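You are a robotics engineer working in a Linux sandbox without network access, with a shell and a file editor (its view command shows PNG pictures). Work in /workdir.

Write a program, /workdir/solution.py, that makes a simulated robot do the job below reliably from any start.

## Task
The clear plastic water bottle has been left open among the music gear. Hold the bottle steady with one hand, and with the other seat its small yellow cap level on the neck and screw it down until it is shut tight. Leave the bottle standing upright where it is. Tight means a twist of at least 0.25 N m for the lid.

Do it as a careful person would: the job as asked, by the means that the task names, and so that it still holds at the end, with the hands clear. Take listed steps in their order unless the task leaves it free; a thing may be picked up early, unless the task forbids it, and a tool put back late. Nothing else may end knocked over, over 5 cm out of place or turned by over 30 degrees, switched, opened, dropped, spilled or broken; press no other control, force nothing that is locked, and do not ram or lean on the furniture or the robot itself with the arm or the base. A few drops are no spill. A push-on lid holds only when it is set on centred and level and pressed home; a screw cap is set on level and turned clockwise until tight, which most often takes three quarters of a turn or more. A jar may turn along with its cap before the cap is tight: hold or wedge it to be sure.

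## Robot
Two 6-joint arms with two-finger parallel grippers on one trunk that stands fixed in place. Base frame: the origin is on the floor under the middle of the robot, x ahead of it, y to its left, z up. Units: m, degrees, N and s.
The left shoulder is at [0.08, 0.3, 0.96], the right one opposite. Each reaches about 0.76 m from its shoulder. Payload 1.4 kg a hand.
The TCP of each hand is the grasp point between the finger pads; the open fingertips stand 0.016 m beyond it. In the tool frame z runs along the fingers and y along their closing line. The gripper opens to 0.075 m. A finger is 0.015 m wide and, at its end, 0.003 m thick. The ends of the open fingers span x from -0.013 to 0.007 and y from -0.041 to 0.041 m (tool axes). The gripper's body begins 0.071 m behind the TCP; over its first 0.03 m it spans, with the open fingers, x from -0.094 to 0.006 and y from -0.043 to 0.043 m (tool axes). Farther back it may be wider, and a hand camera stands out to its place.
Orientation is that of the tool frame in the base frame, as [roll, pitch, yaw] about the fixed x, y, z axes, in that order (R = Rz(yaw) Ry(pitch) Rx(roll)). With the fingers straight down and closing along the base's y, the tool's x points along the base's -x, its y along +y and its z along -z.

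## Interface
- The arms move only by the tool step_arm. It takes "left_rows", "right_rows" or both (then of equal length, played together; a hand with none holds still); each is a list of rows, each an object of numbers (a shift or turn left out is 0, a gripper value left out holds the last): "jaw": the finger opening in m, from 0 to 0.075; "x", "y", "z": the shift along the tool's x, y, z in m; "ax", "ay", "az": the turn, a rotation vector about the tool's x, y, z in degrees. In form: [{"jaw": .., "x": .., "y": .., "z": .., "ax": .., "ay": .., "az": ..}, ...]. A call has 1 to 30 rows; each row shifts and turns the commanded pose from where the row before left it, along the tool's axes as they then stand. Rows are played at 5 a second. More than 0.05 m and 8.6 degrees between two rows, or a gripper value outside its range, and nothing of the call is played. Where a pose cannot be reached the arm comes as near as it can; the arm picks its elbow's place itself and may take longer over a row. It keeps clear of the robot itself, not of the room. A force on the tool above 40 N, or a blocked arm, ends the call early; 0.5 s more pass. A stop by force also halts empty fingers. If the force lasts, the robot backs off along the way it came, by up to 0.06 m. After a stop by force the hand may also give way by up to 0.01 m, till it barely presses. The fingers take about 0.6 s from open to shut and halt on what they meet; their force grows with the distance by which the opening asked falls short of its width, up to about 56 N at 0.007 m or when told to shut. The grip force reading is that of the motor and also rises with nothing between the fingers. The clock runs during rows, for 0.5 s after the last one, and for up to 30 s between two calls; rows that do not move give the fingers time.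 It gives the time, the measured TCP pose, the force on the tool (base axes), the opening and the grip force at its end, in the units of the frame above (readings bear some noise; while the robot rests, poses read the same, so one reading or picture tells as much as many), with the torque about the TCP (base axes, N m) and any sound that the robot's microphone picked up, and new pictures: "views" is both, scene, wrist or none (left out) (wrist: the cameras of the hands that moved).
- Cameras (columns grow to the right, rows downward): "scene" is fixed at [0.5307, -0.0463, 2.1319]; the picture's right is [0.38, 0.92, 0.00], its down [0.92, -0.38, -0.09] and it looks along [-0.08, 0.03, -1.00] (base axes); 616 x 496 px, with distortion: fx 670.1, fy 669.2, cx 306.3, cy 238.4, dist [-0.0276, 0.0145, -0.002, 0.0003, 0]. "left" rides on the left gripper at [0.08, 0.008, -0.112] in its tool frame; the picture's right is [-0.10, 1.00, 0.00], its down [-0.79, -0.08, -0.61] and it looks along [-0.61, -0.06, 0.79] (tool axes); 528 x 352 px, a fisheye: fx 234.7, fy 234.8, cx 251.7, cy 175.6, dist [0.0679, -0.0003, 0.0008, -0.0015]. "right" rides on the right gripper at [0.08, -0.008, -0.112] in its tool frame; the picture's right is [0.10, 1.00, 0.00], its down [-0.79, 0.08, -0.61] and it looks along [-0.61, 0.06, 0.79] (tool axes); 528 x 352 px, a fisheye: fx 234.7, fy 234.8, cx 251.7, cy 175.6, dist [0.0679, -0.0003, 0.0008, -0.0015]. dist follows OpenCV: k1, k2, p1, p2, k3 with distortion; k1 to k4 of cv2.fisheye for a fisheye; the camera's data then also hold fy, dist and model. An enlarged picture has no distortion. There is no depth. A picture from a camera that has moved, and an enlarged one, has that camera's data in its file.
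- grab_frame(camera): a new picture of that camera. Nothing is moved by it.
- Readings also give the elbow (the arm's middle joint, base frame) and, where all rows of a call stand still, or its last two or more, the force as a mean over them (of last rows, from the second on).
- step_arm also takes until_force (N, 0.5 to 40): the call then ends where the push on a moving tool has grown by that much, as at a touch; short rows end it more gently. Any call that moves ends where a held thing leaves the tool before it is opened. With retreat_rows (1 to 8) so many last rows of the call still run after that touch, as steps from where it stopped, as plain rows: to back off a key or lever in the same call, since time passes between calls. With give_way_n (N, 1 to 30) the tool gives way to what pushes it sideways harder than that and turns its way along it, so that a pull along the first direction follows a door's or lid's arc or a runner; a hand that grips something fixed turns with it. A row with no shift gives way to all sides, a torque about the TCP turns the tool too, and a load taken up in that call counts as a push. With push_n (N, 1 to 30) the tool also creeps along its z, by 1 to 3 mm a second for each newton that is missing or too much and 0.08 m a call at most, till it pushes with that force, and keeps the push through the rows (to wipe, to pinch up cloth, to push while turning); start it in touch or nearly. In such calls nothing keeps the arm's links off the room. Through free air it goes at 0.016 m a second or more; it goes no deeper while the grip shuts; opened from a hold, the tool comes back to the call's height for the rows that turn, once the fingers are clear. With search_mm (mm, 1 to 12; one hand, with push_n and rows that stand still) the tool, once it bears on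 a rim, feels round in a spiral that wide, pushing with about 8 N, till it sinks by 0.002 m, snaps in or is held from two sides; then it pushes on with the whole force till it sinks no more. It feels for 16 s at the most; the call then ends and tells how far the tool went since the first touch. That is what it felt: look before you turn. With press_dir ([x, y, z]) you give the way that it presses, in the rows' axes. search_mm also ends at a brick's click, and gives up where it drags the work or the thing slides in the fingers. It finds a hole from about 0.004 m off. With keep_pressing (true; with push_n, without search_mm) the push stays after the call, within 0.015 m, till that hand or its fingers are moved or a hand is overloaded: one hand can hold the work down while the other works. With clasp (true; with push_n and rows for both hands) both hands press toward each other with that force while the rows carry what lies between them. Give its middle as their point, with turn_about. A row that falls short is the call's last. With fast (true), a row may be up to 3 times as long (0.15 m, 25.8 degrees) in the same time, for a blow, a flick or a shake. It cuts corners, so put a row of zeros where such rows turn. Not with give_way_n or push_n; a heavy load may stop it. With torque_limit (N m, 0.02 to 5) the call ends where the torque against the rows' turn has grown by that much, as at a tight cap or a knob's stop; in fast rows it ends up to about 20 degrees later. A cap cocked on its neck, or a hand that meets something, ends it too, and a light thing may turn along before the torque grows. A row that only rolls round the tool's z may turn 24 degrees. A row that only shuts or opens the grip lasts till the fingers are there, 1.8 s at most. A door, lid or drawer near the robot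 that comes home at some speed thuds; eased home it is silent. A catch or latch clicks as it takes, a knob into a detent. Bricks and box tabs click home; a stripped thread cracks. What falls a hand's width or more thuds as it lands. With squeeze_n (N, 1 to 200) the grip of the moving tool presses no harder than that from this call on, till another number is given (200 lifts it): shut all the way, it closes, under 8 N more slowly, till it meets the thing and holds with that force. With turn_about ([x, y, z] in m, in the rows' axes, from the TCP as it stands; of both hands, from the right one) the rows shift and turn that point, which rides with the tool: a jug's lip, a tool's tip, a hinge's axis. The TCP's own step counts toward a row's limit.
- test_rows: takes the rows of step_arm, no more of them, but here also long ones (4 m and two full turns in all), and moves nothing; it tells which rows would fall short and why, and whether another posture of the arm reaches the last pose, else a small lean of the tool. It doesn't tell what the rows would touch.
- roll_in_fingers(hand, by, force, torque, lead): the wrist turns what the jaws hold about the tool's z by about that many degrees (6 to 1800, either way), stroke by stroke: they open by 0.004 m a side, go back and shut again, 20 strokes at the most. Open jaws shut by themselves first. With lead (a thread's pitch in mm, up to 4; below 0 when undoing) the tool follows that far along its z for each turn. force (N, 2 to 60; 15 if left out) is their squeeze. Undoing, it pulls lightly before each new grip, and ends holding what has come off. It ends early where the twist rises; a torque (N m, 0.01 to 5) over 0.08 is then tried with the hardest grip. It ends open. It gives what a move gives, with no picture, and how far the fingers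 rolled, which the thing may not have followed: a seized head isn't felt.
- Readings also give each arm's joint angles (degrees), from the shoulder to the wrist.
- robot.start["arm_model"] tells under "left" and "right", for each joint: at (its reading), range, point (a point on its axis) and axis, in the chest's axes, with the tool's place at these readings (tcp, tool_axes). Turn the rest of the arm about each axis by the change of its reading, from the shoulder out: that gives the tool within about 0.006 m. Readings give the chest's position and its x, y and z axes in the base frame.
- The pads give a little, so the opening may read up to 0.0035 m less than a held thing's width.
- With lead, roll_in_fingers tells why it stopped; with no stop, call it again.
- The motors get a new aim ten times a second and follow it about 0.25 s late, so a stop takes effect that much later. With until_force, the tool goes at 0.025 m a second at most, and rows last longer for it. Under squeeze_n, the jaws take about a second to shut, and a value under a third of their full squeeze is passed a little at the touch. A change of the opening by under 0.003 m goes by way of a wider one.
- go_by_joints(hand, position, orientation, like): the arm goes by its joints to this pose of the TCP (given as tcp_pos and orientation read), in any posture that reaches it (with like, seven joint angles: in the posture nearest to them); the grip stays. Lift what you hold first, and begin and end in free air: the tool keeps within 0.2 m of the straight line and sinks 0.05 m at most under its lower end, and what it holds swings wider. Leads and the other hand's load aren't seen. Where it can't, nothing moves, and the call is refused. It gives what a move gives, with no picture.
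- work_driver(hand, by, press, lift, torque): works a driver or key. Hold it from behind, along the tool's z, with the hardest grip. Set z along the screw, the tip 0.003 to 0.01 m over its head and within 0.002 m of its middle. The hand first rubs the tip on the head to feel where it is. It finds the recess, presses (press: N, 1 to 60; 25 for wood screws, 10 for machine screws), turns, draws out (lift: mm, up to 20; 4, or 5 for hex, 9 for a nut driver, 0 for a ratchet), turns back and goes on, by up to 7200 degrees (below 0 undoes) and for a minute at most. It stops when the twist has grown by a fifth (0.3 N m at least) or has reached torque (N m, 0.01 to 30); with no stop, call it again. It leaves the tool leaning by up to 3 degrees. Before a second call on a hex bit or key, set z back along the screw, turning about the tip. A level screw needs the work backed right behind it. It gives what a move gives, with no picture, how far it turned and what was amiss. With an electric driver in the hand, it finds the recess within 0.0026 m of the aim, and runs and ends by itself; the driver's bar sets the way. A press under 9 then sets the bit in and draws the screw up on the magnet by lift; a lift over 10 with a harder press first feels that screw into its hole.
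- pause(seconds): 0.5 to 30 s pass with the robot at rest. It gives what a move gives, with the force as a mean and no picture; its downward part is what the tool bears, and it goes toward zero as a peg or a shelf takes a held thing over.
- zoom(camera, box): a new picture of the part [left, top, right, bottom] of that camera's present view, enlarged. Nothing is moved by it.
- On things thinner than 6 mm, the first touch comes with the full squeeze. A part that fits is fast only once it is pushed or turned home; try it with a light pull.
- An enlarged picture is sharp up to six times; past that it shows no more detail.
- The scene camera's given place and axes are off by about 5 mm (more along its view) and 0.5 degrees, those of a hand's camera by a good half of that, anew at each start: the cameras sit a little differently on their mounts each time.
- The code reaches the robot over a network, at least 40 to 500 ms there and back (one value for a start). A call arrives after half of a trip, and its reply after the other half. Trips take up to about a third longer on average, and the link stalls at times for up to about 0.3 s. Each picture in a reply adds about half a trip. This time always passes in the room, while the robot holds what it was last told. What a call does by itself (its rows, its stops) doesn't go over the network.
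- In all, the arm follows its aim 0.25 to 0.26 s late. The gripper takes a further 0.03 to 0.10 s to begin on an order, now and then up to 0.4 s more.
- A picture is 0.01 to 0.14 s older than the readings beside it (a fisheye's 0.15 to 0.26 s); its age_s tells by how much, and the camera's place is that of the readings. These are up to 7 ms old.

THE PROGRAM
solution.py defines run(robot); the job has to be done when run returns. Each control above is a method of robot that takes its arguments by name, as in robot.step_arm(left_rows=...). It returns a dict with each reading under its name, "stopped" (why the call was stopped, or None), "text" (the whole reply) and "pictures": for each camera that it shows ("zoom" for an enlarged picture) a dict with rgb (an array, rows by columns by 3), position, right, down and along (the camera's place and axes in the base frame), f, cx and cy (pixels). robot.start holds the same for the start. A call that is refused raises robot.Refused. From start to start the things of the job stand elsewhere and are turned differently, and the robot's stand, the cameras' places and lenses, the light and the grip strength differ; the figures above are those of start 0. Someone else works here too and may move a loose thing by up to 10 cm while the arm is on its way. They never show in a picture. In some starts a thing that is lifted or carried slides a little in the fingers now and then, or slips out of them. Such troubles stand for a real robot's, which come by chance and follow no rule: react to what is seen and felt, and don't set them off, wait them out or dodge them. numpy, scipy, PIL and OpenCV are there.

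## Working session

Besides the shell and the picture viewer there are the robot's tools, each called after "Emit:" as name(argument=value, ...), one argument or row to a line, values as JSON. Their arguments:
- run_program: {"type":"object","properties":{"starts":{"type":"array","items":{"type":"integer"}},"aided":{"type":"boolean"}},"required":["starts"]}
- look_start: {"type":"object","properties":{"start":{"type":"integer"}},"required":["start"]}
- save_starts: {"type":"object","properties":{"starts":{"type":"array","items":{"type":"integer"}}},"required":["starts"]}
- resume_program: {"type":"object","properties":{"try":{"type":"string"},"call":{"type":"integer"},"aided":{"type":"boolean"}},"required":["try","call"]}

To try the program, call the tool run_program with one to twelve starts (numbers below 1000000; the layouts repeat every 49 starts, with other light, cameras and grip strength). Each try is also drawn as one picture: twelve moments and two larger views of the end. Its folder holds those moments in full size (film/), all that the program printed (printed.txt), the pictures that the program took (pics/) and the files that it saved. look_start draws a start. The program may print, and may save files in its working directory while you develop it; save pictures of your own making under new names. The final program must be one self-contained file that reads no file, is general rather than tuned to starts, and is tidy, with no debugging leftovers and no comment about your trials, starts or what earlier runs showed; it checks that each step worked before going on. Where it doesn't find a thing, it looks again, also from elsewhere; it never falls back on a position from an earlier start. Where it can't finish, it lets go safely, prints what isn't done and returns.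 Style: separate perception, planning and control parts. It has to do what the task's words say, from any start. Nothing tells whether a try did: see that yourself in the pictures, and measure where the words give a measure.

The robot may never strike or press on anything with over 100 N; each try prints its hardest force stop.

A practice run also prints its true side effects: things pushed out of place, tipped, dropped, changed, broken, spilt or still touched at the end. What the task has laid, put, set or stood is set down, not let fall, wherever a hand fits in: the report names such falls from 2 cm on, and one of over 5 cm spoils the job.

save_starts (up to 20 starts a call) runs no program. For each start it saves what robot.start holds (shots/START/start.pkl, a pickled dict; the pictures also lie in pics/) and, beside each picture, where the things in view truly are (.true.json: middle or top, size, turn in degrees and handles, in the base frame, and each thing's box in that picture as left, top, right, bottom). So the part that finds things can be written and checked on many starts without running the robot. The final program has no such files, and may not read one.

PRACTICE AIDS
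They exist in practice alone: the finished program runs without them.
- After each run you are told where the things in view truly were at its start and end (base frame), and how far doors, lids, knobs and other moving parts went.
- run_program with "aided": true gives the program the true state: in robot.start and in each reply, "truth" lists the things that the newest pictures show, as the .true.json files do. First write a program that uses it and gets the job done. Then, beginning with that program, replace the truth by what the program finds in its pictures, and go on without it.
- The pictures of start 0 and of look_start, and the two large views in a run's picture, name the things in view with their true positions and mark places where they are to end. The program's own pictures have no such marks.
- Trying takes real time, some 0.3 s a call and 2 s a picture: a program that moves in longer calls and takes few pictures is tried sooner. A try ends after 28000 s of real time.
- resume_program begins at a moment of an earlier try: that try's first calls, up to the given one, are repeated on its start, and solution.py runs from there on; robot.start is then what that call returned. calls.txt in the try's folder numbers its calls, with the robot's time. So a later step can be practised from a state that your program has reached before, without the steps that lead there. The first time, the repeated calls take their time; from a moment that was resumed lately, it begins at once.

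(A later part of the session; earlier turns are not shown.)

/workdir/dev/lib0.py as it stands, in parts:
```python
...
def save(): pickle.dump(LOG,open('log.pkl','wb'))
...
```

Emit:
run_program(
  starts=[78049,589578,709641,203990,425763,823968,918366,799650,104555,771777,167552,251384],
)

```text
start 78049: the program ran to its end; ended at 308 s after 255 calls; force stops 0; side effects: none; picture: runs/056_start78049/film.png
truly, at the start (base frame, m): water bottle middle [0.545, 0.107, 0.856], turned 29.0 degrees; tape record key middle [0.514, 0.412, 0.793], slid to -0.0 (shut 0.0, open 0.002); tape play key middle [0.537, 0.39, 0.793], slid to -0.0 (shut 0.0, open 0.002); tape rewind key middle [0.559, 0.367, 0.793], slid to -0.0 (shut 0.0, open 0.002); tape stop key middle [0.582, 0.344, 0.793], slid to -0.0 (shut 0.0, open 0.002); cassette middle [0.424, 0.509, 0.756], turned -37.0 degrees; tape recorder lid middle [0.606, 0.436, 0.807], turned to -0.0 degrees (shut 0.0, open 100.0); tape recorder middle [0.622, 0.453, 0.778], turned -45.0 degrees; cassette middle [0.491, 0.576, 0.756], turned -46.0 degrees; velvet record brush middle [0.7, 0.233, 0.763], turned -35.0 degrees; sponge middle [0.301, 0.612, 0.766]; marker pen middle [0.732, 0.371, 0.759], turned 40.0 degrees; top desk drawers desk drawer middle [0.495, 0.255, 0.504], slid to 0.0 (shut 0.0, open 0.385); cassette middle [0.559, 0.643, 0.756], turned -55.0 degrees; rechargeable battery middle [0.34, 0.681, 0.757], turned -5.0 degrees; lid middle [0.686, 0.021, 0.756], turned -45.0 degrees
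truly, at the end (base frame, m): water bottle middle [0.543, 0.103, 0.856], turned 29.0 degrees; lid middle [0.543, 0.103, 0.96], turned 78.0 degrees; tape record key middle [0.514, 0.412, 0.793], slid to -0.0 (shut 0.0, open 0.002); tape play key middle [0.537, 0.39, 0.793], slid to -0.0 (shut 0.0, open 0.002); tape rewind key middle [0.559, 0.367, 0.793], slid to -0.0 (shut 0.0, open 0.002); tape stop key middle [0.582, 0.344, 0.793], slid to -0.0 (shut 0.0, open 0.002); tape recorder lid middle [0.606, 0.436, 0.807], turned to -0.0 degrees (shut 0.0, open 100.0); cassette middle [0.424, 0.509, 0.756], turned -37.0 degrees; tape recorder middle [0.622, 0.453, 0.778], turned -45.0 degrees
truly, parts that move: tape record key slides from 0 (shut) to 2 (open) mm: -0 at the start, -0 to -0 on the way, -0 at the end; tape play key slides from 0 (shut) to 2 (open) mm: -0 at the start, -0 to -0 on the way, -0 at the end; tape rewind key slides from 0 (shut) to 2 (open) mm: -0 at the start, -0 to -0 on the way, -0 at the end; tape stop key slides from 0 (shut) to 2 (open) mm: -0 at the start, -0 to -0 on the way, -0 at the end; tape recorder lid turns from 0 (shut) to 100 (open) degrees: -0 at the start, -0 to -0 on the way, -0 at the end; top desk drawers desk drawer slides from 0 (shut) to 385 (open) mm: 0 at the start, 0 to 0 on the way, 0 at the end; speed switch slides from 0 (shut) to 30 (open) mm: 0 at the start, 0 to 0 on the way, 0 at the end; record player start key slides from 0 (shut) to 2 (open) mm: -0 at the start, -0 to -0 on the way, -0 at the end
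Setback: the cap lies too far for this pinch of the right hand.
The cap is screwed on tight.
The bottle stands free.

start 589578: the program ran to its end; ended at 289 s after 190 calls; force stops 0; side effects: none; picture: runs/056_start589578/film.png
truly, at the start (base frame, m): water bottle middle [0.528, 0.023, 0.856], turned -91.0 degrees; tape record key middle [0.479, 0.377, 0.793], slid to -0.0 (shut 0.0, open 0.002); tape play key middle [0.501, 0.354, 0.793], slid to -0.0 (shut 0.0, open 0.002); tape rewind key middle [0.524, 0.332, 0.793], slid to -0.0 (shut 0.0, open 0.002); tape stop key middle [0.547, 0.309, 0.793], slid to -0.0 (shut 0.0, open 0.002); tape recorder lid middle [0.57, 0.401, 0.807], turned to -0.0 degrees (shut 0.0, open 100.0); cassette middle [0.389, 0.474, 0.756], turned -37.0 degrees; tape recorder middle [0.587, 0.417, 0.778], turned -45.0 degrees; cassette middle [0.456, 0.541, 0.756], turned -46.0 degrees; velvet record brush middle [0.665, 0.198, 0.763], turned -35.0 degrees; marker pen middle [0.696, 0.336, 0.759], turned 40.0 degrees; sponge middle [0.265, 0.576, 0.766]; cassette middle [0.523, 0.608, 0.756], turned -55.0 degrees; rechargeable battery middle [0.304, 0.645, 0.757], turned -5.0 degrees; top desk drawers desk drawer middle [0.46, 0.22, 0.504], slid to 0.0 (shut 0.0, open 0.385); lid middle [0.651, -0.014, 0.756], turned -45.0 degrees
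truly, at the end (base frame, m): water bottle middle [0.527, 0.022, 0.856], turned -93.0 degrees; lid middle [0.527, 0.022, 0.96], turned 79.0 degrees; tape record key middle [0.479, 0.377, 0.793], slid to -0.0 (shut 0.0, open 0.002); tape play key middle [0.501, 0.354, 0.793], slid to -0.0 (shut 0.0, open 0.002); tape rewind key middle [0.524, 0.332, 0.793], slid to -0.0 (shut 0.0, open 0.002); tape stop key middle [0.547, 0.309, 0.793], slid to -0.0 (shut 0.0, open 0.002); tape recorder lid middle [0.57, 0.401, 0.807], turned to -0.0 degrees (shut 0.0, open 100.0); cassette middle [0.389, 0.474, 0.756], turned -37.0 degrees; tape recorder middle [0.587, 0.417, 0.778], turned -45.0 degrees; velvet record brush middle [0.665, 0.198, 0.763], turned -35.0 degrees; cassette middle [0.456, 0.541, 0.756], turned -46.0 degrees
truly, parts that move: tape record key slides from 0 (shut) to 2 (open) mm: -0 at the start, -0 to -0 on the way, -0 at the end; tape play key slides from 0 (shut) to 2 (open) mm: -0 at the start, -0 to -0 on the way, -0 at the end; tape rewind key slides from 0 (shut) to 2 (open) mm: -0 at the start, -0 to -0 on the way, -0 at the end; tape stop key slides from 0 (shut) to 2 (open) mm: -0 at the start, -0 to -0 on the way, -0 at the end; tape recorder lid turns from 0 (shut) to 100 (open) degrees: -0 at the start, -0 to -0 on the way, -0 at the end; top desk drawers desk drawer slides from 0 (shut) to 385 (open) mm: 0 at the start, 0 to 0 on the way, 0 at the end; speed switch slides from 0 (shut) to 30 (open) mm: 0 at the start, 0 to 0 on the way, 0 at the end; record player start key slides from 0 (shut) to 2 (open) mm: -0 at the start, -0 to -0 on the way, -0 at the end
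The cap is screwed on tight.
The bottle stands free.

start 709641: the program ran to its end; ended at 303 s after 203 calls; force stops 0; side effects: none; picture: runs/056_start709641/film.png
truly, at the start (base frame, m): water bottle middle [0.469, -0.095, 0.856], turned 153.0 degrees; tape record key middle [0.443, 0.342, 0.793], slid to -0.0 (shut 0.0, open 0.002); tape play key middle [0.466, 0.319, 0.793], slid to -0.0 (shut 0.0, open 0.002); tape rewind key middle [0.489, 0.296, 0.793], slid to -0.0 (shut 0.0, open 0.002); tape stop key middle [0.511, 0.274, 0.793], slid to -0.0 (shut 0.0, open 0.002); tape recorder lid middle [0.535, 0.365, 0.807], turned to -0.0 degrees (shut 0.0, open 100.0); cassette middle [0.354, 0.438, 0.756], turned -37.0 degrees; tape recorder middle [0.552, 0.382, 0.778], turned -45.0 degrees; cassette middle [0.421, 0.506, 0.756], turned -46.0 degrees; marker pen middle [0.661, 0.301, 0.759], turned 40.0 degrees; velvet record brush middle [0.629, 0.163, 0.763], turned -35.0 degrees; cassette middle [0.488, 0.573, 0.756], turned -55.0 degrees; sponge middle [0.23, 0.541, 0.766]; lid middle [0.615, -0.049, 0.756], turned -45.0 degrees; rechargeable battery middle [0.269, 0.61, 0.757], turned -5.0 degrees; rechargeable battery middle [0.289, 0.656, 0.757], turned -35.0 degrees
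truly, at the end (base frame, m): water bottle middle [0.47, -0.096, 0.856], turned 153.0 degrees; lid middle [0.47, -0.096, 0.96], turned 67.0 degrees; tape record key middle [0.443, 0.342, 0.793], slid to -0.0 (shut 0.0, open 0.002); tape play key middle [0.466, 0.319, 0.793], slid to -0.0 (shut 0.0, open 0.002); tape rewind key middle [0.489, 0.296, 0.793], slid to -0.0 (shut 0.0, open 0.002); tape stop key middle [0.511, 0.274, 0.793], slid to -0.0 (shut 0.0, open 0.002); tape recorder lid middle [0.535, 0.365, 0.807], turned to -0.0 degrees (shut 0.0, open 100.0); cassette middle [0.354, 0.438, 0.756], turned -37.0 degrees; tape recorder middle [0.552, 0.382, 0.778], turned -45.0 degrees; cassette middle [0.421, 0.506, 0.756], turned -46.0 degrees; velvet record brush middle [0.629, 0.163, 0.763], turned -35.0 degrees; sponge middle [0.23, 0.541, 0.766]; marker pen middle [0.661, 0.301, 0.759], turned 40.0 degrees
truly, parts that move: tape record key slides from 0 (shut) to 2 (open) mm: -0 at the start, -0 to -0 on the way, -0 at the end; tape play key slides from 0 (shut) to 2 (open) mm: -0 at the start, -0 to -0 on the way, -0 at the end; tape rewind key slides from 0 (shut) to 2 (open) mm: -0 at the start, -0 to -0 on the way, -0 at the end; tape stop key slides from 0 (shut) to 2 (open) mm: -0 at the start, -0 to -0 on the way, -0 at the end; tape recorder lid turns from 0 (shut) to 100 (open) degrees: -0 at the start, -0 to -0 on the way, -0 at the end; speed switch slides from 0 (shut) to 30 (open) mm: 0 at the start, 0 to 0 on the way, 0 at the end; platter turns from 0 (shut) to 360 (open) degrees: -0 at the start, -0 to -0 on the way, -0 at the end; record player start key slides from 0 (shut) to 2 (open) mm: -0 at the start, -0 to -0 on the way, -0 at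 the end
The cap is screwed on tight.
The bottle stands free.

start 203990: the program ran to its end; ended at 251 s after 188 calls; force stops 0; side effects: none; picture: runs/056_start203990/film.png
truly, at the start (base frame, m): water bottle middle [0.507, 0.019, 0.856], turned -115.0 degrees; tape record key middle [0.514, 0.342, 0.793], slid to -0.0 (shut 0.0, open 0.002); tape play key middle [0.537, 0.319, 0.793], slid to -0.0 (shut 0.0, open 0.002); tape rewind key middle [0.559, 0.296, 0.793], slid to -0.0 (shut 0.0, open 0.002); cassette middle [0.424, 0.438, 0.756], turned -37.0 degrees; tape stop key middle [0.582, 0.274, 0.793], slid to -0.0 (shut 0.0, open 0.002); tape recorder lid middle [0.606, 0.365, 0.807], turned to -0.0 degrees (shut 0.0, open 100.0); cassette middle [0.491, 0.506, 0.756], turned -46.0 degrees; tape recorder middle [0.622, 0.382, 0.778], turned -45.0 degrees; sponge middle [0.301, 0.541, 0.766]; rechargeable battery middle [0.34, 0.61, 0.757], turned -5.0 degrees; cassette middle [0.559, 0.573, 0.756], turned -55.0 degrees; velvet record brush middle [0.7, 0.163, 0.763], turned -35.0 degrees; marker pen middle [0.732, 0.301, 0.759], turned 40.0 degrees; rechargeable battery middle [0.36, 0.656, 0.757], turned -35.0 degrees; lid middle [0.686, -0.049, 0.756], turned -45.0 degrees
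truly, at the end (base frame, m): water bottle middle [0.508, 0.02, 0.856], turned -117.0 degrees; lid middle [0.508, 0.02, 0.96], turned 102.0 degrees; tape record key middle [0.514, 0.342, 0.793], slid to -0.0 (shut 0.0, open 0.002); tape play key middle [0.537, 0.319, 0.793], slid to -0.0 (shut 0.0, open 0.002); tape rewind key middle [0.559, 0.296, 0.793], slid to -0.0 (shut 0.0, open 0.002); tape stop key middle [0.582, 0.274, 0.793], slid to -0.0 (shut 0.0, open 0.002); cassette middle [0.424, 0.438, 0.756], turned -37.0 degrees; tape recorder lid middle [0.606, 0.365, 0.807], turned to -0.0 degrees (shut 0.0, open 100.0); tape recorder middle [0.622, 0.382, 0.778], turned -45.0 degrees; sponge middle [0.301, 0.541, 0.766]; cassette middle [0.491, 0.506, 0.756], turned -46.0 degrees
truly, parts that move: tape record key slides from 0 (shut) to 2 (open) mm: -0 at the start, -0 to -0 on the way, -0 at the end; tape play key slides from 0 (shut) to 2 (open) mm: -0 at the start, -0 to -0 on the way, -0 at the end; tape rewind key slides from 0 (shut) to 2 (open) mm: -0 at the start, -0 to -0 on the way, -0 at the end; tape stop key slides from 0 (shut) to 2 (open) mm: -0 at the start, -0 to -0 on the way, -0 at the end; tape recorder lid turns from 0 (shut) to 100 (open) degrees: -0 at the start, -0 to -0 on the way, -0 at the end; record player start key slides from 0 (shut) to 2 (open) mm: -0 at the start, -0 to -0 on the way, -0 at the end; platter turns from 0 (shut) to 360 (open) degrees: -0 at the start, -0 to -0 on the way, -0 at the end; record player volume knob turns from -140 (shut) to 140 (open) degrees: -140 at the start, -140 to -140 on the way, -140 at the end
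The cap is screwed on tight.
The bottle stands free.

start 425763: the program ran to its end; ended at 282 s after 196 calls; force stops 0; side effects: none; picture: runs/056_start425763/film.png
truly, at the start (base frame, m): water bottle middle [0.535, -0.028, 0.856], turned 165.0 degrees; tape play key middle [0.537, 0.39, 0.793], slid to -0.0 (shut 0.0, open 0.002); tape rewind key middle [0.559, 0.367, 0.793], slid to -0.0 (shut 0.0, open 0.002); tape stop key middle [0.582, 0.344, 0.793], slid to -0.0 (shut 0.0, open 0.002); cassette middle [0.424, 0.509, 0.756], turned -37.0 degrees; tape recorder lid middle [0.606, 0.436, 0.807], turned to -0.0 degrees (shut 0.0, open 100.0); tape recorder middle [0.622, 0.453, 0.778], turned -45.0 degrees; cassette middle [0.491, 0.576, 0.756], turned -46.0 degrees; velvet record brush middle [0.7, 0.233, 0.763], turned -35.0 degrees; sponge middle [0.301, 0.612, 0.766]; marker pen middle [0.732, 0.371, 0.759], turned 40.0 degrees; top desk drawers desk drawer middle [0.495, 0.255, 0.504], slid to 0.0 (shut 0.0, open 0.385); cassette middle [0.559, 0.643, 0.756], turned -55.0 degrees; rechargeable battery middle [0.34, 0.681, 0.757], turned -5.0 degrees; lid middle [0.686, 0.021, 0.756], turned -45.0 degrees; rechargeable battery middle [0.36, 0.727, 0.757], turned -35.0 degrees
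truly, at the end (base frame, m): water bottle middle [0.537, -0.028, 0.856], turned 163.0 degrees; lid middle [0.537, -0.028, 0.96], turned 47.0 degrees; tape record key middle [0.514, 0.412, 0.793], slid to -0.0 (shut 0.0, open 0.002); tape play key middle [0.537, 0.39, 0.793], slid to -0.0 (shut 0.0, open 0.002); tape rewind key middle [0.559, 0.367, 0.793], slid to -0.0 (shut 0.0, open 0.002); tape stop key middle [0.582, 0.344, 0.793], slid to -0.0 (shut 0.0, open 0.002); tape recorder lid middle [0.606, 0.436, 0.807], turned to -0.0 degrees (shut 0.0, open 100.0); cassette middle [0.424, 0.509, 0.756], turned -37.0 degrees; tape recorder middle [0.622, 0.453, 0.778], turned -45.0 degrees
truly, parts that move: tape play key slides from 0 (shut) to 2 (open) mm: -0 at the start, -0 to -0 on the way, -0 at the end; tape rewind key slides from 0 (shut) to 2 (open) mm: -0 at the start, -0 to -0 on the way, -0 at the end; tape stop key slides from 0 (shut) to 2 (open) mm: -0 at the start, -0 to -0 on the way, -0 at the end; tape recorder lid turns from 0 (shut) to 100 (open) degrees: -0 at the start, -0 to -0 on the way, -0 at the end; top desk drawers desk drawer slides from 0 (shut) to 385 (open) mm: 0 at the start, 0 to 0 on the way, 0 at the end; speed switch slides from 0 (shut) to 30 (open) mm: 0 at the start, 0 to 0 on the way, 0 at the end; platter turns from 0 (shut) to 360 (open) degrees: -0 at the start, -0 to -0 on the way, -0 at the end; record player start key slides from 0 (shut) to 2 (open) mm: -0 at the start, -0 to -0 on the way, -0 at the end
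The cap is screwed on tight.
The bottle stands free.

start 823968: the program ran to its end; ended at 354 s after 282 calls; force stops 0; side effects: none; picture: runs/056_start823968/film.png
truly, at the start (base frame, m): water bottle middle [0.581, 0.018, 0.856], turned -87.0 degrees; tape play key middle [0.501, 0.425, 0.793], slid to -0.0 (shut 0.0, open 0.002); tape rewind key middle [0.524, 0.402, 0.793], slid to -0.0 (shut 0.0, open 0.002); tape record key middle [0.479, 0.448, 0.793], slid to -0.0 (shut 0.0, open 0.002); tape stop key middle [0.547, 0.38, 0.793], slid to -0.0 (shut 0.0, open 0.002); tape recorder lid middle [0.57, 0.471, 0.807], turned to -0.0 degrees (shut 0.0, open 100.0); cassette middle [0.389, 0.544, 0.756], turned -37.0 degrees; tape recorder middle [0.587, 0.488, 0.778], turned -45.0 degrees; velvet record brush middle [0.665, 0.269, 0.763], turned -35.0 degrees; cassette middle [0.456, 0.612, 0.756], turned -46.0 degrees; marker pen middle [0.696, 0.407, 0.759], turned 40.0 degrees; lid middle [0.651, 0.057, 0.756], turned -45.0 degrees; sponge middle [0.265, 0.647, 0.766]; top desk drawers desk drawer middle [0.46, 0.29, 0.504], slid to 0.0 (shut 0.0, open 0.385); cassette middle [0.523, 0.679, 0.756], turned -55.0 degrees; rechargeable battery middle [0.304, 0.716, 0.757], turned -5.0 degrees
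truly, at the end (base frame, m): water bottle middle [0.581, 0.016, 0.856], turned -88.0 degrees; lid middle [0.581, 0.016, 0.96], turned 84.0 degrees; tape rewind key middle [0.524, 0.402, 0.793], slid to -0.0 (shut 0.0, open 0.002); tape play key middle [0.501, 0.425, 0.793], slid to -0.0 (shut 0.0, open 0.002); tape stop key middle [0.547, 0.38, 0.793], slid to -0.0 (shut 0.0, open 0.002); tape record key middle [0.479, 0.448, 0.793], slid to -0.0 (shut 0.0, open 0.002); tape recorder lid middle [0.57, 0.471, 0.807], turned to -0.0 degrees (shut 0.0, open 100.0); cassette middle [0.389, 0.544, 0.756], turned -37.0 degrees; velvet record brush middle [0.665, 0.269, 0.763], turned -35.0 degrees
truly, parts that move: tape play key slides from 0 (shut) to 2 (open) mm: -0 at the start, -0 to -0 on the way, -0 at the end; tape rewind key slides from 0 (shut) to 2 (open) mm: -0 at the start, -0 to -0 on the way, -0 at the end; tape record key slides from 0 (shut) to 2 (open) mm: -0 at the start, -0 to -0 on the way, -0 at the end; tape stop key slides from 0 (shut) to 2 (open) mm: -0 at the start, -0 to -0 on the way, -0 at the end; tape recorder lid turns from 0 (shut) to 100 (open) degrees: -0 at the start, -0 to -0 on the way, -0 at the end; top desk drawers desk drawer slides from 0 (shut) to 385 (open) mm: 0 at the start, 0 to 0 on the way, 0 at the end; speed switch slides from 0 (shut) to 30 (open) mm: 0 at the start, 0 to 0 on the way, 0 at the end; platter turns from 0 (shut) to 360 (open) degrees: -0 at the start, -0 to -0 on the way, -0 at the end
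Setback: the cap lies too far for this pinch of the left hand.
The cap is screwed on tight.
The bottle stands free.

start 918366: the program ran to its end; ended at 366 s after 323 calls; force stops 0; side effects: none; picture: runs/056_start918366/film.png
truly, at the start (base frame, m): water bottle middle [0.597, 0.065, 0.856], turned 49.0 degrees; tape record key middle [0.514, 0.412, 0.793], slid to -0.0 (shut 0.0, open 0.002); tape play key middle [0.537, 0.39, 0.793], slid to -0.0 (shut 0.0, open 0.002); tape rewind key middle [0.559, 0.367, 0.793], slid to -0.0 (shut 0.0, open 0.002); tape stop key middle [0.582, 0.344, 0.793], slid to -0.0 (shut 0.0, open 0.002); cassette middle [0.424, 0.509, 0.756], turned -37.0 degrees; tape recorder lid middle [0.606, 0.436, 0.807], turned to -0.0 degrees (shut 0.0, open 100.0); tape recorder middle [0.622, 0.453, 0.778], turned -45.0 degrees; cassette middle [0.491, 0.576, 0.756], turned -46.0 degrees; velvet record brush middle [0.7, 0.233, 0.763], turned -35.0 degrees; sponge middle [0.301, 0.612, 0.766]; marker pen middle [0.732, 0.371, 0.759], turned 40.0 degrees; cassette middle [0.559, 0.643, 0.756], turned -55.0 degrees; top desk drawers desk drawer middle [0.495, 0.255, 0.504], slid to 0.0 (shut 0.0, open 0.385); rechargeable battery middle [0.34, 0.681, 0.757], turned -5.0 degrees; lid middle [0.686, 0.021, 0.756], turned -45.0 degrees
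truly, at the end (base frame, m): water bottle middle [0.599, 0.066, 0.856], turned 40.0 degrees; lid middle [0.599, 0.065, 0.96], turned 18.0 degrees; tape record key middle [0.514, 0.412, 0.793], slid to -0.0 (shut 0.0, open 0.002); tape play key middle [0.537, 0.39, 0.793], slid to -0.0 (shut 0.0, open 0.002); tape rewind key middle [0.559, 0.367, 0.793], slid to -0.0 (shut 0.0, open 0.002); tape stop key middle [0.582, 0.344, 0.793], slid to -0.0 (shut 0.0, open 0.002); tape recorder lid middle [0.606, 0.436, 0.807], turned to -0.0 degrees (shut 0.0, open 100.0); cassette middle [0.424, 0.509, 0.756], turned -37.0 degrees
truly, parts that move: tape record key slides from 0 (shut) to 2 (open) mm: -0 at the start, -0 to -0 on the way, -0 at the end; tape play key slides from 0 (shut) to 2 (open) mm: -0 at the start, -0 to -0 on the way, -0 at the end; tape rewind key slides from 0 (shut) to 2 (open) mm: -0 at the start, -0 to -0 on the way, -0 at the end; tape stop key slides from 0 (shut) to 2 (open) mm: -0 at the start, -0 to -0 on the way, -0 at the end; tape recorder lid turns from 0 (shut) to 100 (open) degrees: -0 at the start, -0 to -0 on the way, -0 at the end; top desk drawers desk drawer slides from 0 (shut) to 385 (open) mm: 0 at the start, 0 to 0 on the way, 0 at the end; speed switch slides from 0 (shut) to 30 (open) mm: 0 at the start, 0 to 0 on the way, 0 at the end; record player start key slides from 0 (shut) to 2 (open) mm: -0 at the start, -0 to -0 on the way, -0 at the end
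The cap is screwed on tight.
The bottle stands free.

start 799650: the program ran to its end; ended at 361 s after 275 calls; force stops 0; side effects: none; picture: runs/056_start799650/film.png
truly, at the start (base frame, m): water bottle middle [0.611, 0.055, 0.856], turned 135.0 degrees; tape record key middle [0.514, 0.412, 0.793], slid to -0.0 (shut 0.0, open 0.002); tape play key middle [0.537, 0.39, 0.793], slid to -0.0 (shut 0.0, open 0.002); tape rewind key middle [0.559, 0.367, 0.793], slid to -0.0 (shut 0.0, open 0.002); tape stop key middle [0.582, 0.344, 0.793], slid to -0.0 (shut 0.0, open 0.002); cassette middle [0.424, 0.509, 0.756], turned -37.0 degrees; tape recorder lid middle [0.606, 0.436, 0.807], turned to -0.0 degrees (shut 0.0, open 100.0); tape recorder middle [0.622, 0.453, 0.778], turned -45.0 degrees; cassette middle [0.491, 0.576, 0.756], turned -46.0 degrees; velvet record brush middle [0.7, 0.233, 0.763], turned -35.0 degrees; sponge middle [0.301, 0.612, 0.766]; marker pen middle [0.732, 0.371, 0.759], turned 40.0 degrees; top desk drawers desk drawer middle [0.495, 0.255, 0.504], slid to 0.0 (shut 0.0, open 0.385); cassette middle [0.559, 0.643, 0.756], turned -55.0 degrees; rechargeable battery middle [0.34, 0.681, 0.757], turned -5.0 degrees; lid middle [0.686, 0.021, 0.756], turned -45.0 degrees
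truly, at the end (base frame, m): water bottle middle [0.614, 0.053, 0.856], turned 127.0 degrees; lid middle [0.614, 0.053, 0.96], turned 11.0 degrees; tape record key middle [0.514, 0.412, 0.793], slid to -0.0 (shut 0.0, open 0.002); tape play key middle [0.537, 0.39, 0.793], slid to -0.0 (shut 0.0, open 0.002); tape rewind key middle [0.559, 0.367, 0.793], slid to -0.0 (shut 0.0, open 0.002); tape stop key middle [0.582, 0.344, 0.793], slid to -0.0 (shut 0.0, open 0.002); tape recorder lid middle [0.606, 0.436, 0.807], turned to -0.0 degrees (shut 0.0, open 100.0); cassette middle [0.424, 0.509, 0.756], turned -37.0 degrees; tape recorder middle [0.622, 0.453, 0.778], turned -45.0 degrees
truly, parts that move: tape record key slides from 0 (shut) to 2 (open) mm: -0 at the start, -0 to -0 on the way, -0 at the end; tape play key slides from 0 (shut) to 2 (open) mm: -0 at the start, -0 to -0 on the way, -0 at the end; tape rewind key slides from 0 (shut) to 2 (open) mm: -0 at the start, -0 to -0 on the way, -0 at the end; tape stop key slides from 0 (shut) to 2 (open) mm: -0 at the start, -0 to -0 on the way, -0 at the end; tape recorder lid turns from 0 (shut) to 100 (open) degrees: -0 at the start, -0 to -0 on the way, -0 at the end; top desk drawers desk drawer slides from 0 (shut) to 385 (open) mm: 0 at the start, 0 to 0 on the way, 0 at the end; speed switch slides from 0 (shut) to 30 (open) mm: 0 at the start, 0 to 0 on the way, 0 at the end; record player start key slides from 0 (shut) to 2 (open) mm: -0 at the start, -0 to -0 on the way, -0 at the end
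The cap is screwed on tight.
The bottle stands free.

start 104555: the program ran to its end; ended at 265 s after 213 calls; force stops 0; side effects: none; picture: runs/056_start104555/film.png
truly, at the start (base frame, m): water bottle middle [0.503, 0.026, 0.856], turned 45.0 degrees; tape play key middle [0.466, 0.39, 0.793], slid to -0.0 (shut 0.0, open 0.002); tape rewind key middle [0.489, 0.367, 0.793], slid to -0.0 (shut 0.0, open 0.002); tape record key middle [0.443, 0.412, 0.793], slid to -0.0 (shut 0.0, open 0.002); tape stop key middle [0.511, 0.344, 0.793], slid to -0.0 (shut 0.0, open 0.002); tape recorder lid middle [0.535, 0.436, 0.807], turned to -0.0 degrees (shut 0.0, open 100.0); tape recorder middle [0.552, 0.453, 0.778], turned -45.0 degrees; cassette middle [0.354, 0.509, 0.756], turned -37.0 degrees; velvet record brush middle [0.629, 0.233, 0.763], turned -35.0 degrees; marker pen middle [0.661, 0.371, 0.759], turned 40.0 degrees; cassette middle [0.421, 0.576, 0.756], turned -46.0 degrees; sponge middle [0.23, 0.612, 0.766]; lid middle [0.615, 0.021, 0.756], turned -45.0 degrees; cassette middle [0.488, 0.643, 0.756], turned -55.0 degrees; top desk drawers desk drawer middle [0.425, 0.255, 0.504], slid to 0.0 (shut 0.0, open 0.385)
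truly, at the end (base frame, m): water bottle middle [0.503, 0.028, 0.856], turned 46.0 degrees; lid middle [0.503, 0.028, 0.96], turned 57.0 degrees; tape rewind key middle [0.489, 0.367, 0.793], slid to -0.0 (shut 0.0, open 0.002); tape play key middle [0.466, 0.39, 0.793], slid to -0.0 (shut 0.0, open 0.002); tape stop key middle [0.511, 0.344, 0.793], slid to -0.0 (shut 0.0, open 0.002); tape record key middle [0.443, 0.412, 0.793], slid to -0.0 (shut 0.0, open 0.002); tape recorder lid middle [0.535, 0.436, 0.807], turned to -0.0 degrees (shut 0.0, open 100.0); cassette middle [0.354, 0.509, 0.756], turned -37.0 degrees; tape recorder middle [0.552, 0.453, 0.778], turned -45.0 degrees; velvet record brush middle [0.629, 0.233, 0.763], turned -35.0 degrees
truly, parts that move: tape play key slides from 0 (shut) to 2 (open) mm: -0 at the start, -0 to -0 on the way, -0 at the end; tape rewind key slides from 0 (shut) to 2 (open) mm: -0 at the start, -0 to -0 on the way, -0 at the end; tape record key slides from 0 (shut) to 2 (open) mm: -0 at the start, -0 to -0 on the way, -0 at the end; tape stop key slides from 0 (shut) to 2 (open) mm: -0 at the start, -0 to -0 on the way, -0 at the end; tape recorder lid turns from 0 (shut) to 100 (open) degrees: -0 at the start, -0 to -0 on the way, -0 at the end; top desk drawers desk drawer slides from 0 (shut) to 385 (open) mm: 0 at the start, 0 to 0 on the way, 0 at the end; record player start key slides from 0 (shut) to 2 (open) mm: -0 at the start, -0 to -0 on the way, -0 at the end; record player volume knob turns from -140 (shut) to 140 (open) degrees: -140 at the start, -140 to -140 on the way, -140 at the end
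The cap is screwed on tight.
The bottle stands free.

start 771777: the program ran to its end; ended at 296 s after 201 calls; force stops 0; side effects: none; picture: runs/056_start771777/film.png
truly, at the start (base frame, m): water bottle middle [0.584, 0.044, 0.856], turned -145.0 degrees; tape record key middle [0.479, 0.377, 0.793], slid to -0.0 (shut 0.0, open 0.002); tape play key middle [0.501, 0.354, 0.793], slid to -0.0 (shut 0.0, open 0.002); tape rewind key middle [0.524, 0.332, 0.793], slid to -0.0 (shut 0.0, open 0.002); tape stop key middle [0.547, 0.309, 0.793], slid to -0.0 (shut 0.0, open 0.002); tape recorder lid middle [0.57, 0.401, 0.807], turned to -0.0 degrees (shut 0.0, open 100.0); cassette middle [0.389, 0.474, 0.756], turned -37.0 degrees; tape recorder middle [0.587, 0.417, 0.778], turned -45.0 degrees; cassette middle [0.456, 0.541, 0.756], turned -46.0 degrees; velvet record brush middle [0.665, 0.198, 0.763], turned -35.0 degrees; sponge middle [0.265, 0.576, 0.766]; marker pen middle [0.696, 0.336, 0.759], turned 40.0 degrees; cassette middle [0.523, 0.608, 0.756], turned -55.0 degrees; rechargeable battery middle [0.304, 0.645, 0.757], turned -5.0 degrees; top desk drawers desk drawer middle [0.46, 0.22, 0.504], slid to 0.0 (shut 0.0, open 0.385); lid middle [0.651, -0.014, 0.756], turned -45.0 degrees
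truly, at the end (base frame, m): water bottle middle [0.584, 0.045, 0.856], turned -150.0 degrees; lid middle [0.584, 0.045, 0.96], turned 22.0 degrees; tape record key middle [0.479, 0.377, 0.793], slid to -0.0 (shut 0.0, open 0.002); tape play key middle [0.501, 0.354, 0.793], slid to -0.0 (shut 0.0, open 0.002); tape rewind key middle [0.524, 0.332, 0.793], slid to -0.0 (shut 0.0, open 0.002); tape stop key middle [0.547, 0.309, 0.793], slid to -0.0 (shut 0.0, open 0.002); tape recorder lid middle [0.57, 0.401, 0.807], turned to -0.0 degrees (shut 0.0, open 100.0); cassette middle [0.389, 0.474, 0.756], turned -37.0 degrees; tape recorder middle [0.587, 0.417, 0.778], turned -45.0 degrees; velvet record brush middle [0.665, 0.198, 0.763], turned -35.0 degrees; cassette middle [0.456, 0.541, 0.756], turned -46.0 degrees
truly, parts that move: tape record key slides from 0 (shut) to 2 (open) mm: -0 at the start, -0 to -0 on the way, -0 at the end; tape play key slides from 0 (shut) to 2 (open) mm: -0 at the start, -0 to -0 on the way, -0 at the end; tape rewind key slides from 0 (shut) to 2 (open) mm: -0 at the start, -0 to -0 on the way, -0 at the end; tape stop key slides from 0 (shut) to 2 (open) mm: -0 at the start, -0 to -0 on the way, -0 at the end; tape recorder lid turns from 0 (shut) to 100 (open) degrees: -0 at the start, -0 to -0 on the way, -0 at the end; top desk drawers desk drawer slides from 0 (shut) to 385 (open) mm: 0 at the start, 0 to 0 on the way, 0 at the end; speed switch slides from 0 (shut) to 30 (open) mm: 0 at the start, 0 to 0 on the way, 0 at the end; record player start key slides from 0 (shut) to 2 (open) mm: -0 at the start, -0 to -0 on the way, -0 at the end
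The cap is screwed on tight.
The bottle stands free.

start 167552: the program ran to its end; ended at 274 s after 219 calls; force stops 0; side effects: none; picture: runs/056_start167552/film.png
truly, at the start (base frame, m): water bottle middle [0.557, 0.016, 0.856], turned -46.0 degrees; tape record key middle [0.443, 0.342, 0.793], slid to -0.0 (shut 0.0, open 0.002); tape play key middle [0.466, 0.319, 0.793], slid to -0.0 (shut 0.0, open 0.002); tape rewind key middle [0.489, 0.296, 0.793], slid to -0.0 (shut 0.0, open 0.002); tape stop key middle [0.511, 0.274, 0.793], slid to -0.0 (shut 0.0, open 0.002); tape recorder lid middle [0.535, 0.365, 0.807], turned to -0.0 degrees (shut 0.0, open 100.0); cassette middle [0.354, 0.438, 0.756], turned -37.0 degrees; tape recorder middle [0.552, 0.382, 0.778], turned -45.0 degrees; cassette middle [0.421, 0.506, 0.756], turned -46.0 degrees; marker pen middle [0.661, 0.301, 0.759], turned 40.0 degrees; velvet record brush middle [0.629, 0.163, 0.763], turned -35.0 degrees; cassette middle [0.488, 0.573, 0.756], turned -55.0 degrees; sponge middle [0.23, 0.541, 0.766]; lid middle [0.615, -0.049, 0.756], turned -45.0 degrees; rechargeable battery middle [0.269, 0.61, 0.757], turned -5.0 degrees; rechargeable battery middle [0.289, 0.656, 0.757], turned -35.0 degrees
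truly, at the end (base frame, m): water bottle middle [0.555, 0.013, 0.856], turned -48.0 degrees; tape record key middle [0.443, 0.342, 0.793], slid to -0.0 (shut 0.0, open 0.002); tape play key middle [0.466, 0.319, 0.793], slid to -0.0 (shut 0.0, open 0.002); tape rewind key middle [0.489, 0.296, 0.793], slid to -0.0 (shut 0.0, open 0.002); tape stop key middle [0.511, 0.274, 0.793], slid to -0.0 (shut 0.0, open 0.002); lid middle [0.555, 0.013, 0.96], turned 36.0 degrees; tape recorder lid middle [0.535, 0.365, 0.807], turned to -0.0 degrees (shut 0.0, open 100.0); cassette middle [0.354, 0.438, 0.756], turned -37.0 degrees; tape recorder middle [0.552, 0.382, 0.778], turned -45.0 degrees; cassette middle [0.421, 0.506, 0.756], turned -46.0 degrees; velvet record brush middle [0.629, 0.163, 0.763], turned -35.0 degrees; marker pen middle [0.661, 0.301, 0.759], turned 40.0 degrees; sponge middle [0.23, 0.541, 0.766]
truly, parts that move: tape record key slides from 0 (shut) to 2 (open) mm: -0 at the start, -0 to -0 on the way, -0 at the end; tape play key slides from 0 (shut) to 2 (open) mm: -0 at the start, -0 to -0 on the way, -0 at the end; tape rewind key slides from 0 (shut) to 2 (open) mm: -0 at the start, -0 to -0 on the way, -0 at the end; tape stop key slides from 0 (shut) to 2 (open) mm: -0 at the start, -0 to -0 on the way, -0 at the end; tape recorder lid turns from 0 (shut) to 100 (open) degrees: -0 at the start, -0 to -0 on the way, -0 at the end; speed switch slides from 0 (shut) to 30 (open) mm: 0 at the start, 0 to 0 on the way, 0 at the end; record player start key slides from 0 (shut) to 2 (open) mm: -0 at the start, -0 to -0 on the way, -0 at the end; record player volume knob turns from -140 (shut) to 140 (open) degrees: -140 at the start, -140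 to -140 on the way, -140 at the end
The cap is screwed on tight.
The bottle stands free.

start 251384: the program ran to its end; ended at 255 s after 187 calls; force stops 0; side effects: none; picture: runs/056_start251384/film.png
truly, at the start (base frame, m): water bottle middle [0.454, 0.12, 0.856], turned 150.0 degrees; tape play key middle [0.466, 0.39, 0.793], slid to -0.0 (shut 0.0, open 0.002); tape record key middle [0.443, 0.412, 0.793], slid to -0.0 (shut 0.0, open 0.002); tape stop key middle [0.511, 0.344, 0.793], slid to -0.0 (shut 0.0, open 0.002); tape recorder lid middle [0.535, 0.436, 0.807], turned to -0.0 degrees (shut 0.0, open 100.0); tape recorder middle [0.552, 0.453, 0.778], turned -45.0 degrees; cassette middle [0.354, 0.509, 0.756], turned -37.0 degrees; velvet record brush middle [0.629, 0.233, 0.763], turned -35.0 degrees; marker pen middle [0.661, 0.371, 0.759], turned 40.0 degrees; cassette middle [0.421, 0.576, 0.756], turned -46.0 degrees; sponge middle [0.23, 0.612, 0.766]; lid middle [0.615, 0.021, 0.756], turned -45.0 degrees; cassette middle [0.488, 0.643, 0.756], turned -55.0 degrees; top desk drawers desk drawer middle [0.425, 0.255, 0.504], slid to 0.0 (shut 0.0, open 0.385)
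truly, at the end (base frame, m): water bottle middle [0.456, 0.121, 0.856], turned 150.0 degrees; lid middle [0.456, 0.121, 0.96], turned 99.0 degrees; tape rewind key middle [0.489, 0.367, 0.793], slid to -0.0 (shut 0.0, open 0.002); tape play key middle [0.466, 0.39, 0.793], slid to -0.0 (shut 0.0, open 0.002); tape stop key middle [0.511, 0.344, 0.793], slid to -0.0 (shut 0.0, open 0.002); tape record key middle [0.443, 0.412, 0.793], slid to -0.0 (shut 0.0, open 0.002); tape recorder lid middle [0.535, 0.436, 0.807], turned to -0.0 degrees (shut 0.0, open 100.0); velvet record brush middle [0.629, 0.233, 0.763], turned -35.0 degrees; cassette middle [0.354, 0.509, 0.756], turned -37.0 degrees; tape recorder middle [0.552, 0.453, 0.778], turned -45.0 degrees; marker pen middle [0.661, 0.371, 0.759], turned 40.0 degrees
truly, parts that move: tape play key slides from 0 (shut) to 2 (open) mm: -0 at the start, -0 to -0 on the way, -0 at the end; tape record key slides from 0 (shut) to 2 (open) mm: -0 at the start, -0 to -0 on the way, -0 at the end; tape stop key slides from 0 (shut) to 2 (open) mm: -0 at the start, -0 to -0 on the way, -0 at the end; tape recorder lid turns from 0 (shut) to 100 (open) degrees: -0 at the start, -0 to -0 on the way, -0 at the end; top desk drawers desk drawer slides from 0 (shut) to 385 (open) mm: 0 at the start, 0 to 0 on the way, 0 at the end; tape rewind key slides from 0 (shut) to 2 (open) mm: -0 at the start, -0 to -0 on the way, -0 at the end; record player start key slides from 0 (shut) to 2 (open) mm: -0 at the start, -0 to -0 on the way, -0 at the end; record player volume knob turns from -140 (shut) to 140 (open) degrees: -140 at the start, -140 to -140 on the way, -140 at the end
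The cap is screwed on tight.
The bottle stands free.
```

```bash
cd /workdir && cp solution.py dev/safe_056.py && rm -rf dev/src_056 && cp -r src dev/src_056 && cmp solution.py runs/056_start78049/solution.py && echo same && python3 - <<'E'
from PIL import Image, ImageDraw
import os,glob
ds=sorted(glob.glob('runs/056_start*'))
W=200
im=Image.new('RGB',(W*6,W*4))
for i,d in enumerate(ds):
    fs=sorted(f for f in os.listdir(d+'/pics') if f.endswith('zoom.png'))
    p=Image.open(f'{d}/pics/{fs[-3]}').resize((W,W)).rotate(180); ImageDraw.Draw(p).text((3,3),d[14:],fill=(255,255,255))
    im.paste(p,((i%6)*W,(i//6)*2*W))
    q=Image.open(sorted(glob.glob(d+'/film/*'))[-1]); q.thumbnail((W,W))
    im.paste(q,((i%6)*W,(i//6)*2*W+W))
im.save('dev/m_056.png')
E
```

```text
same
```

View /workdir/dev/m_056.png

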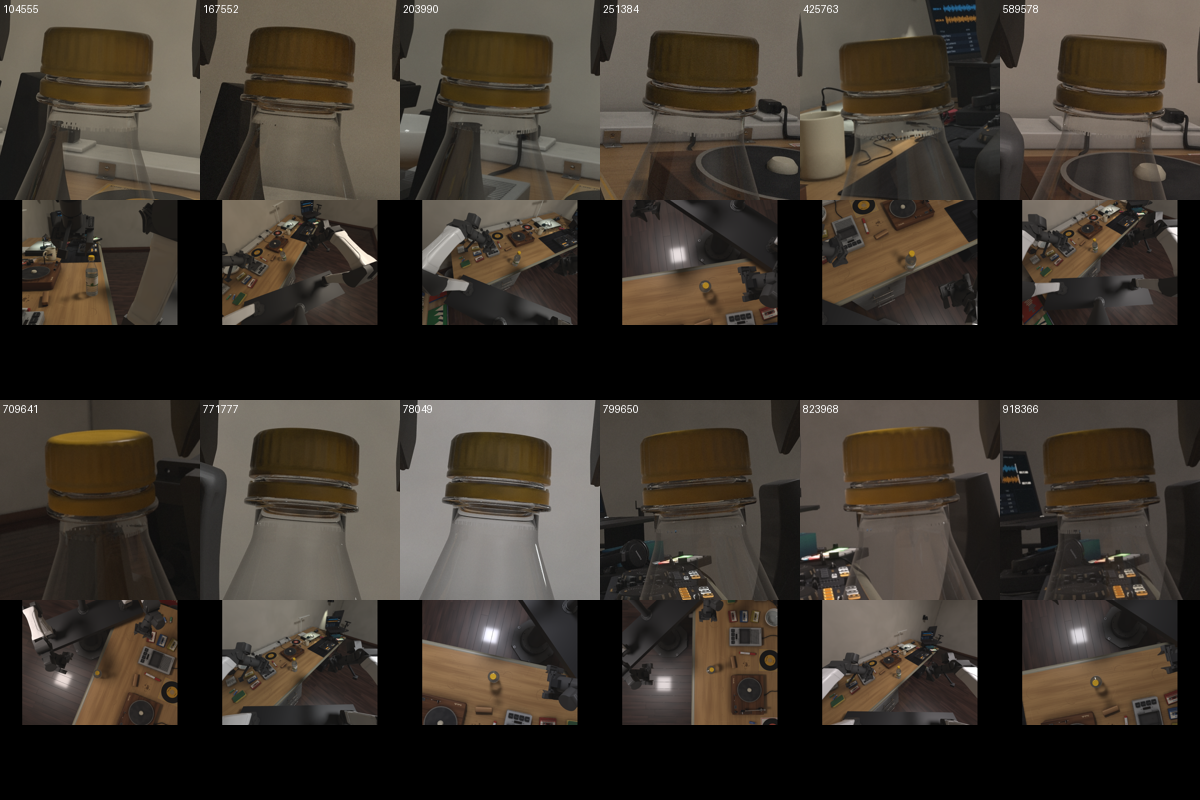

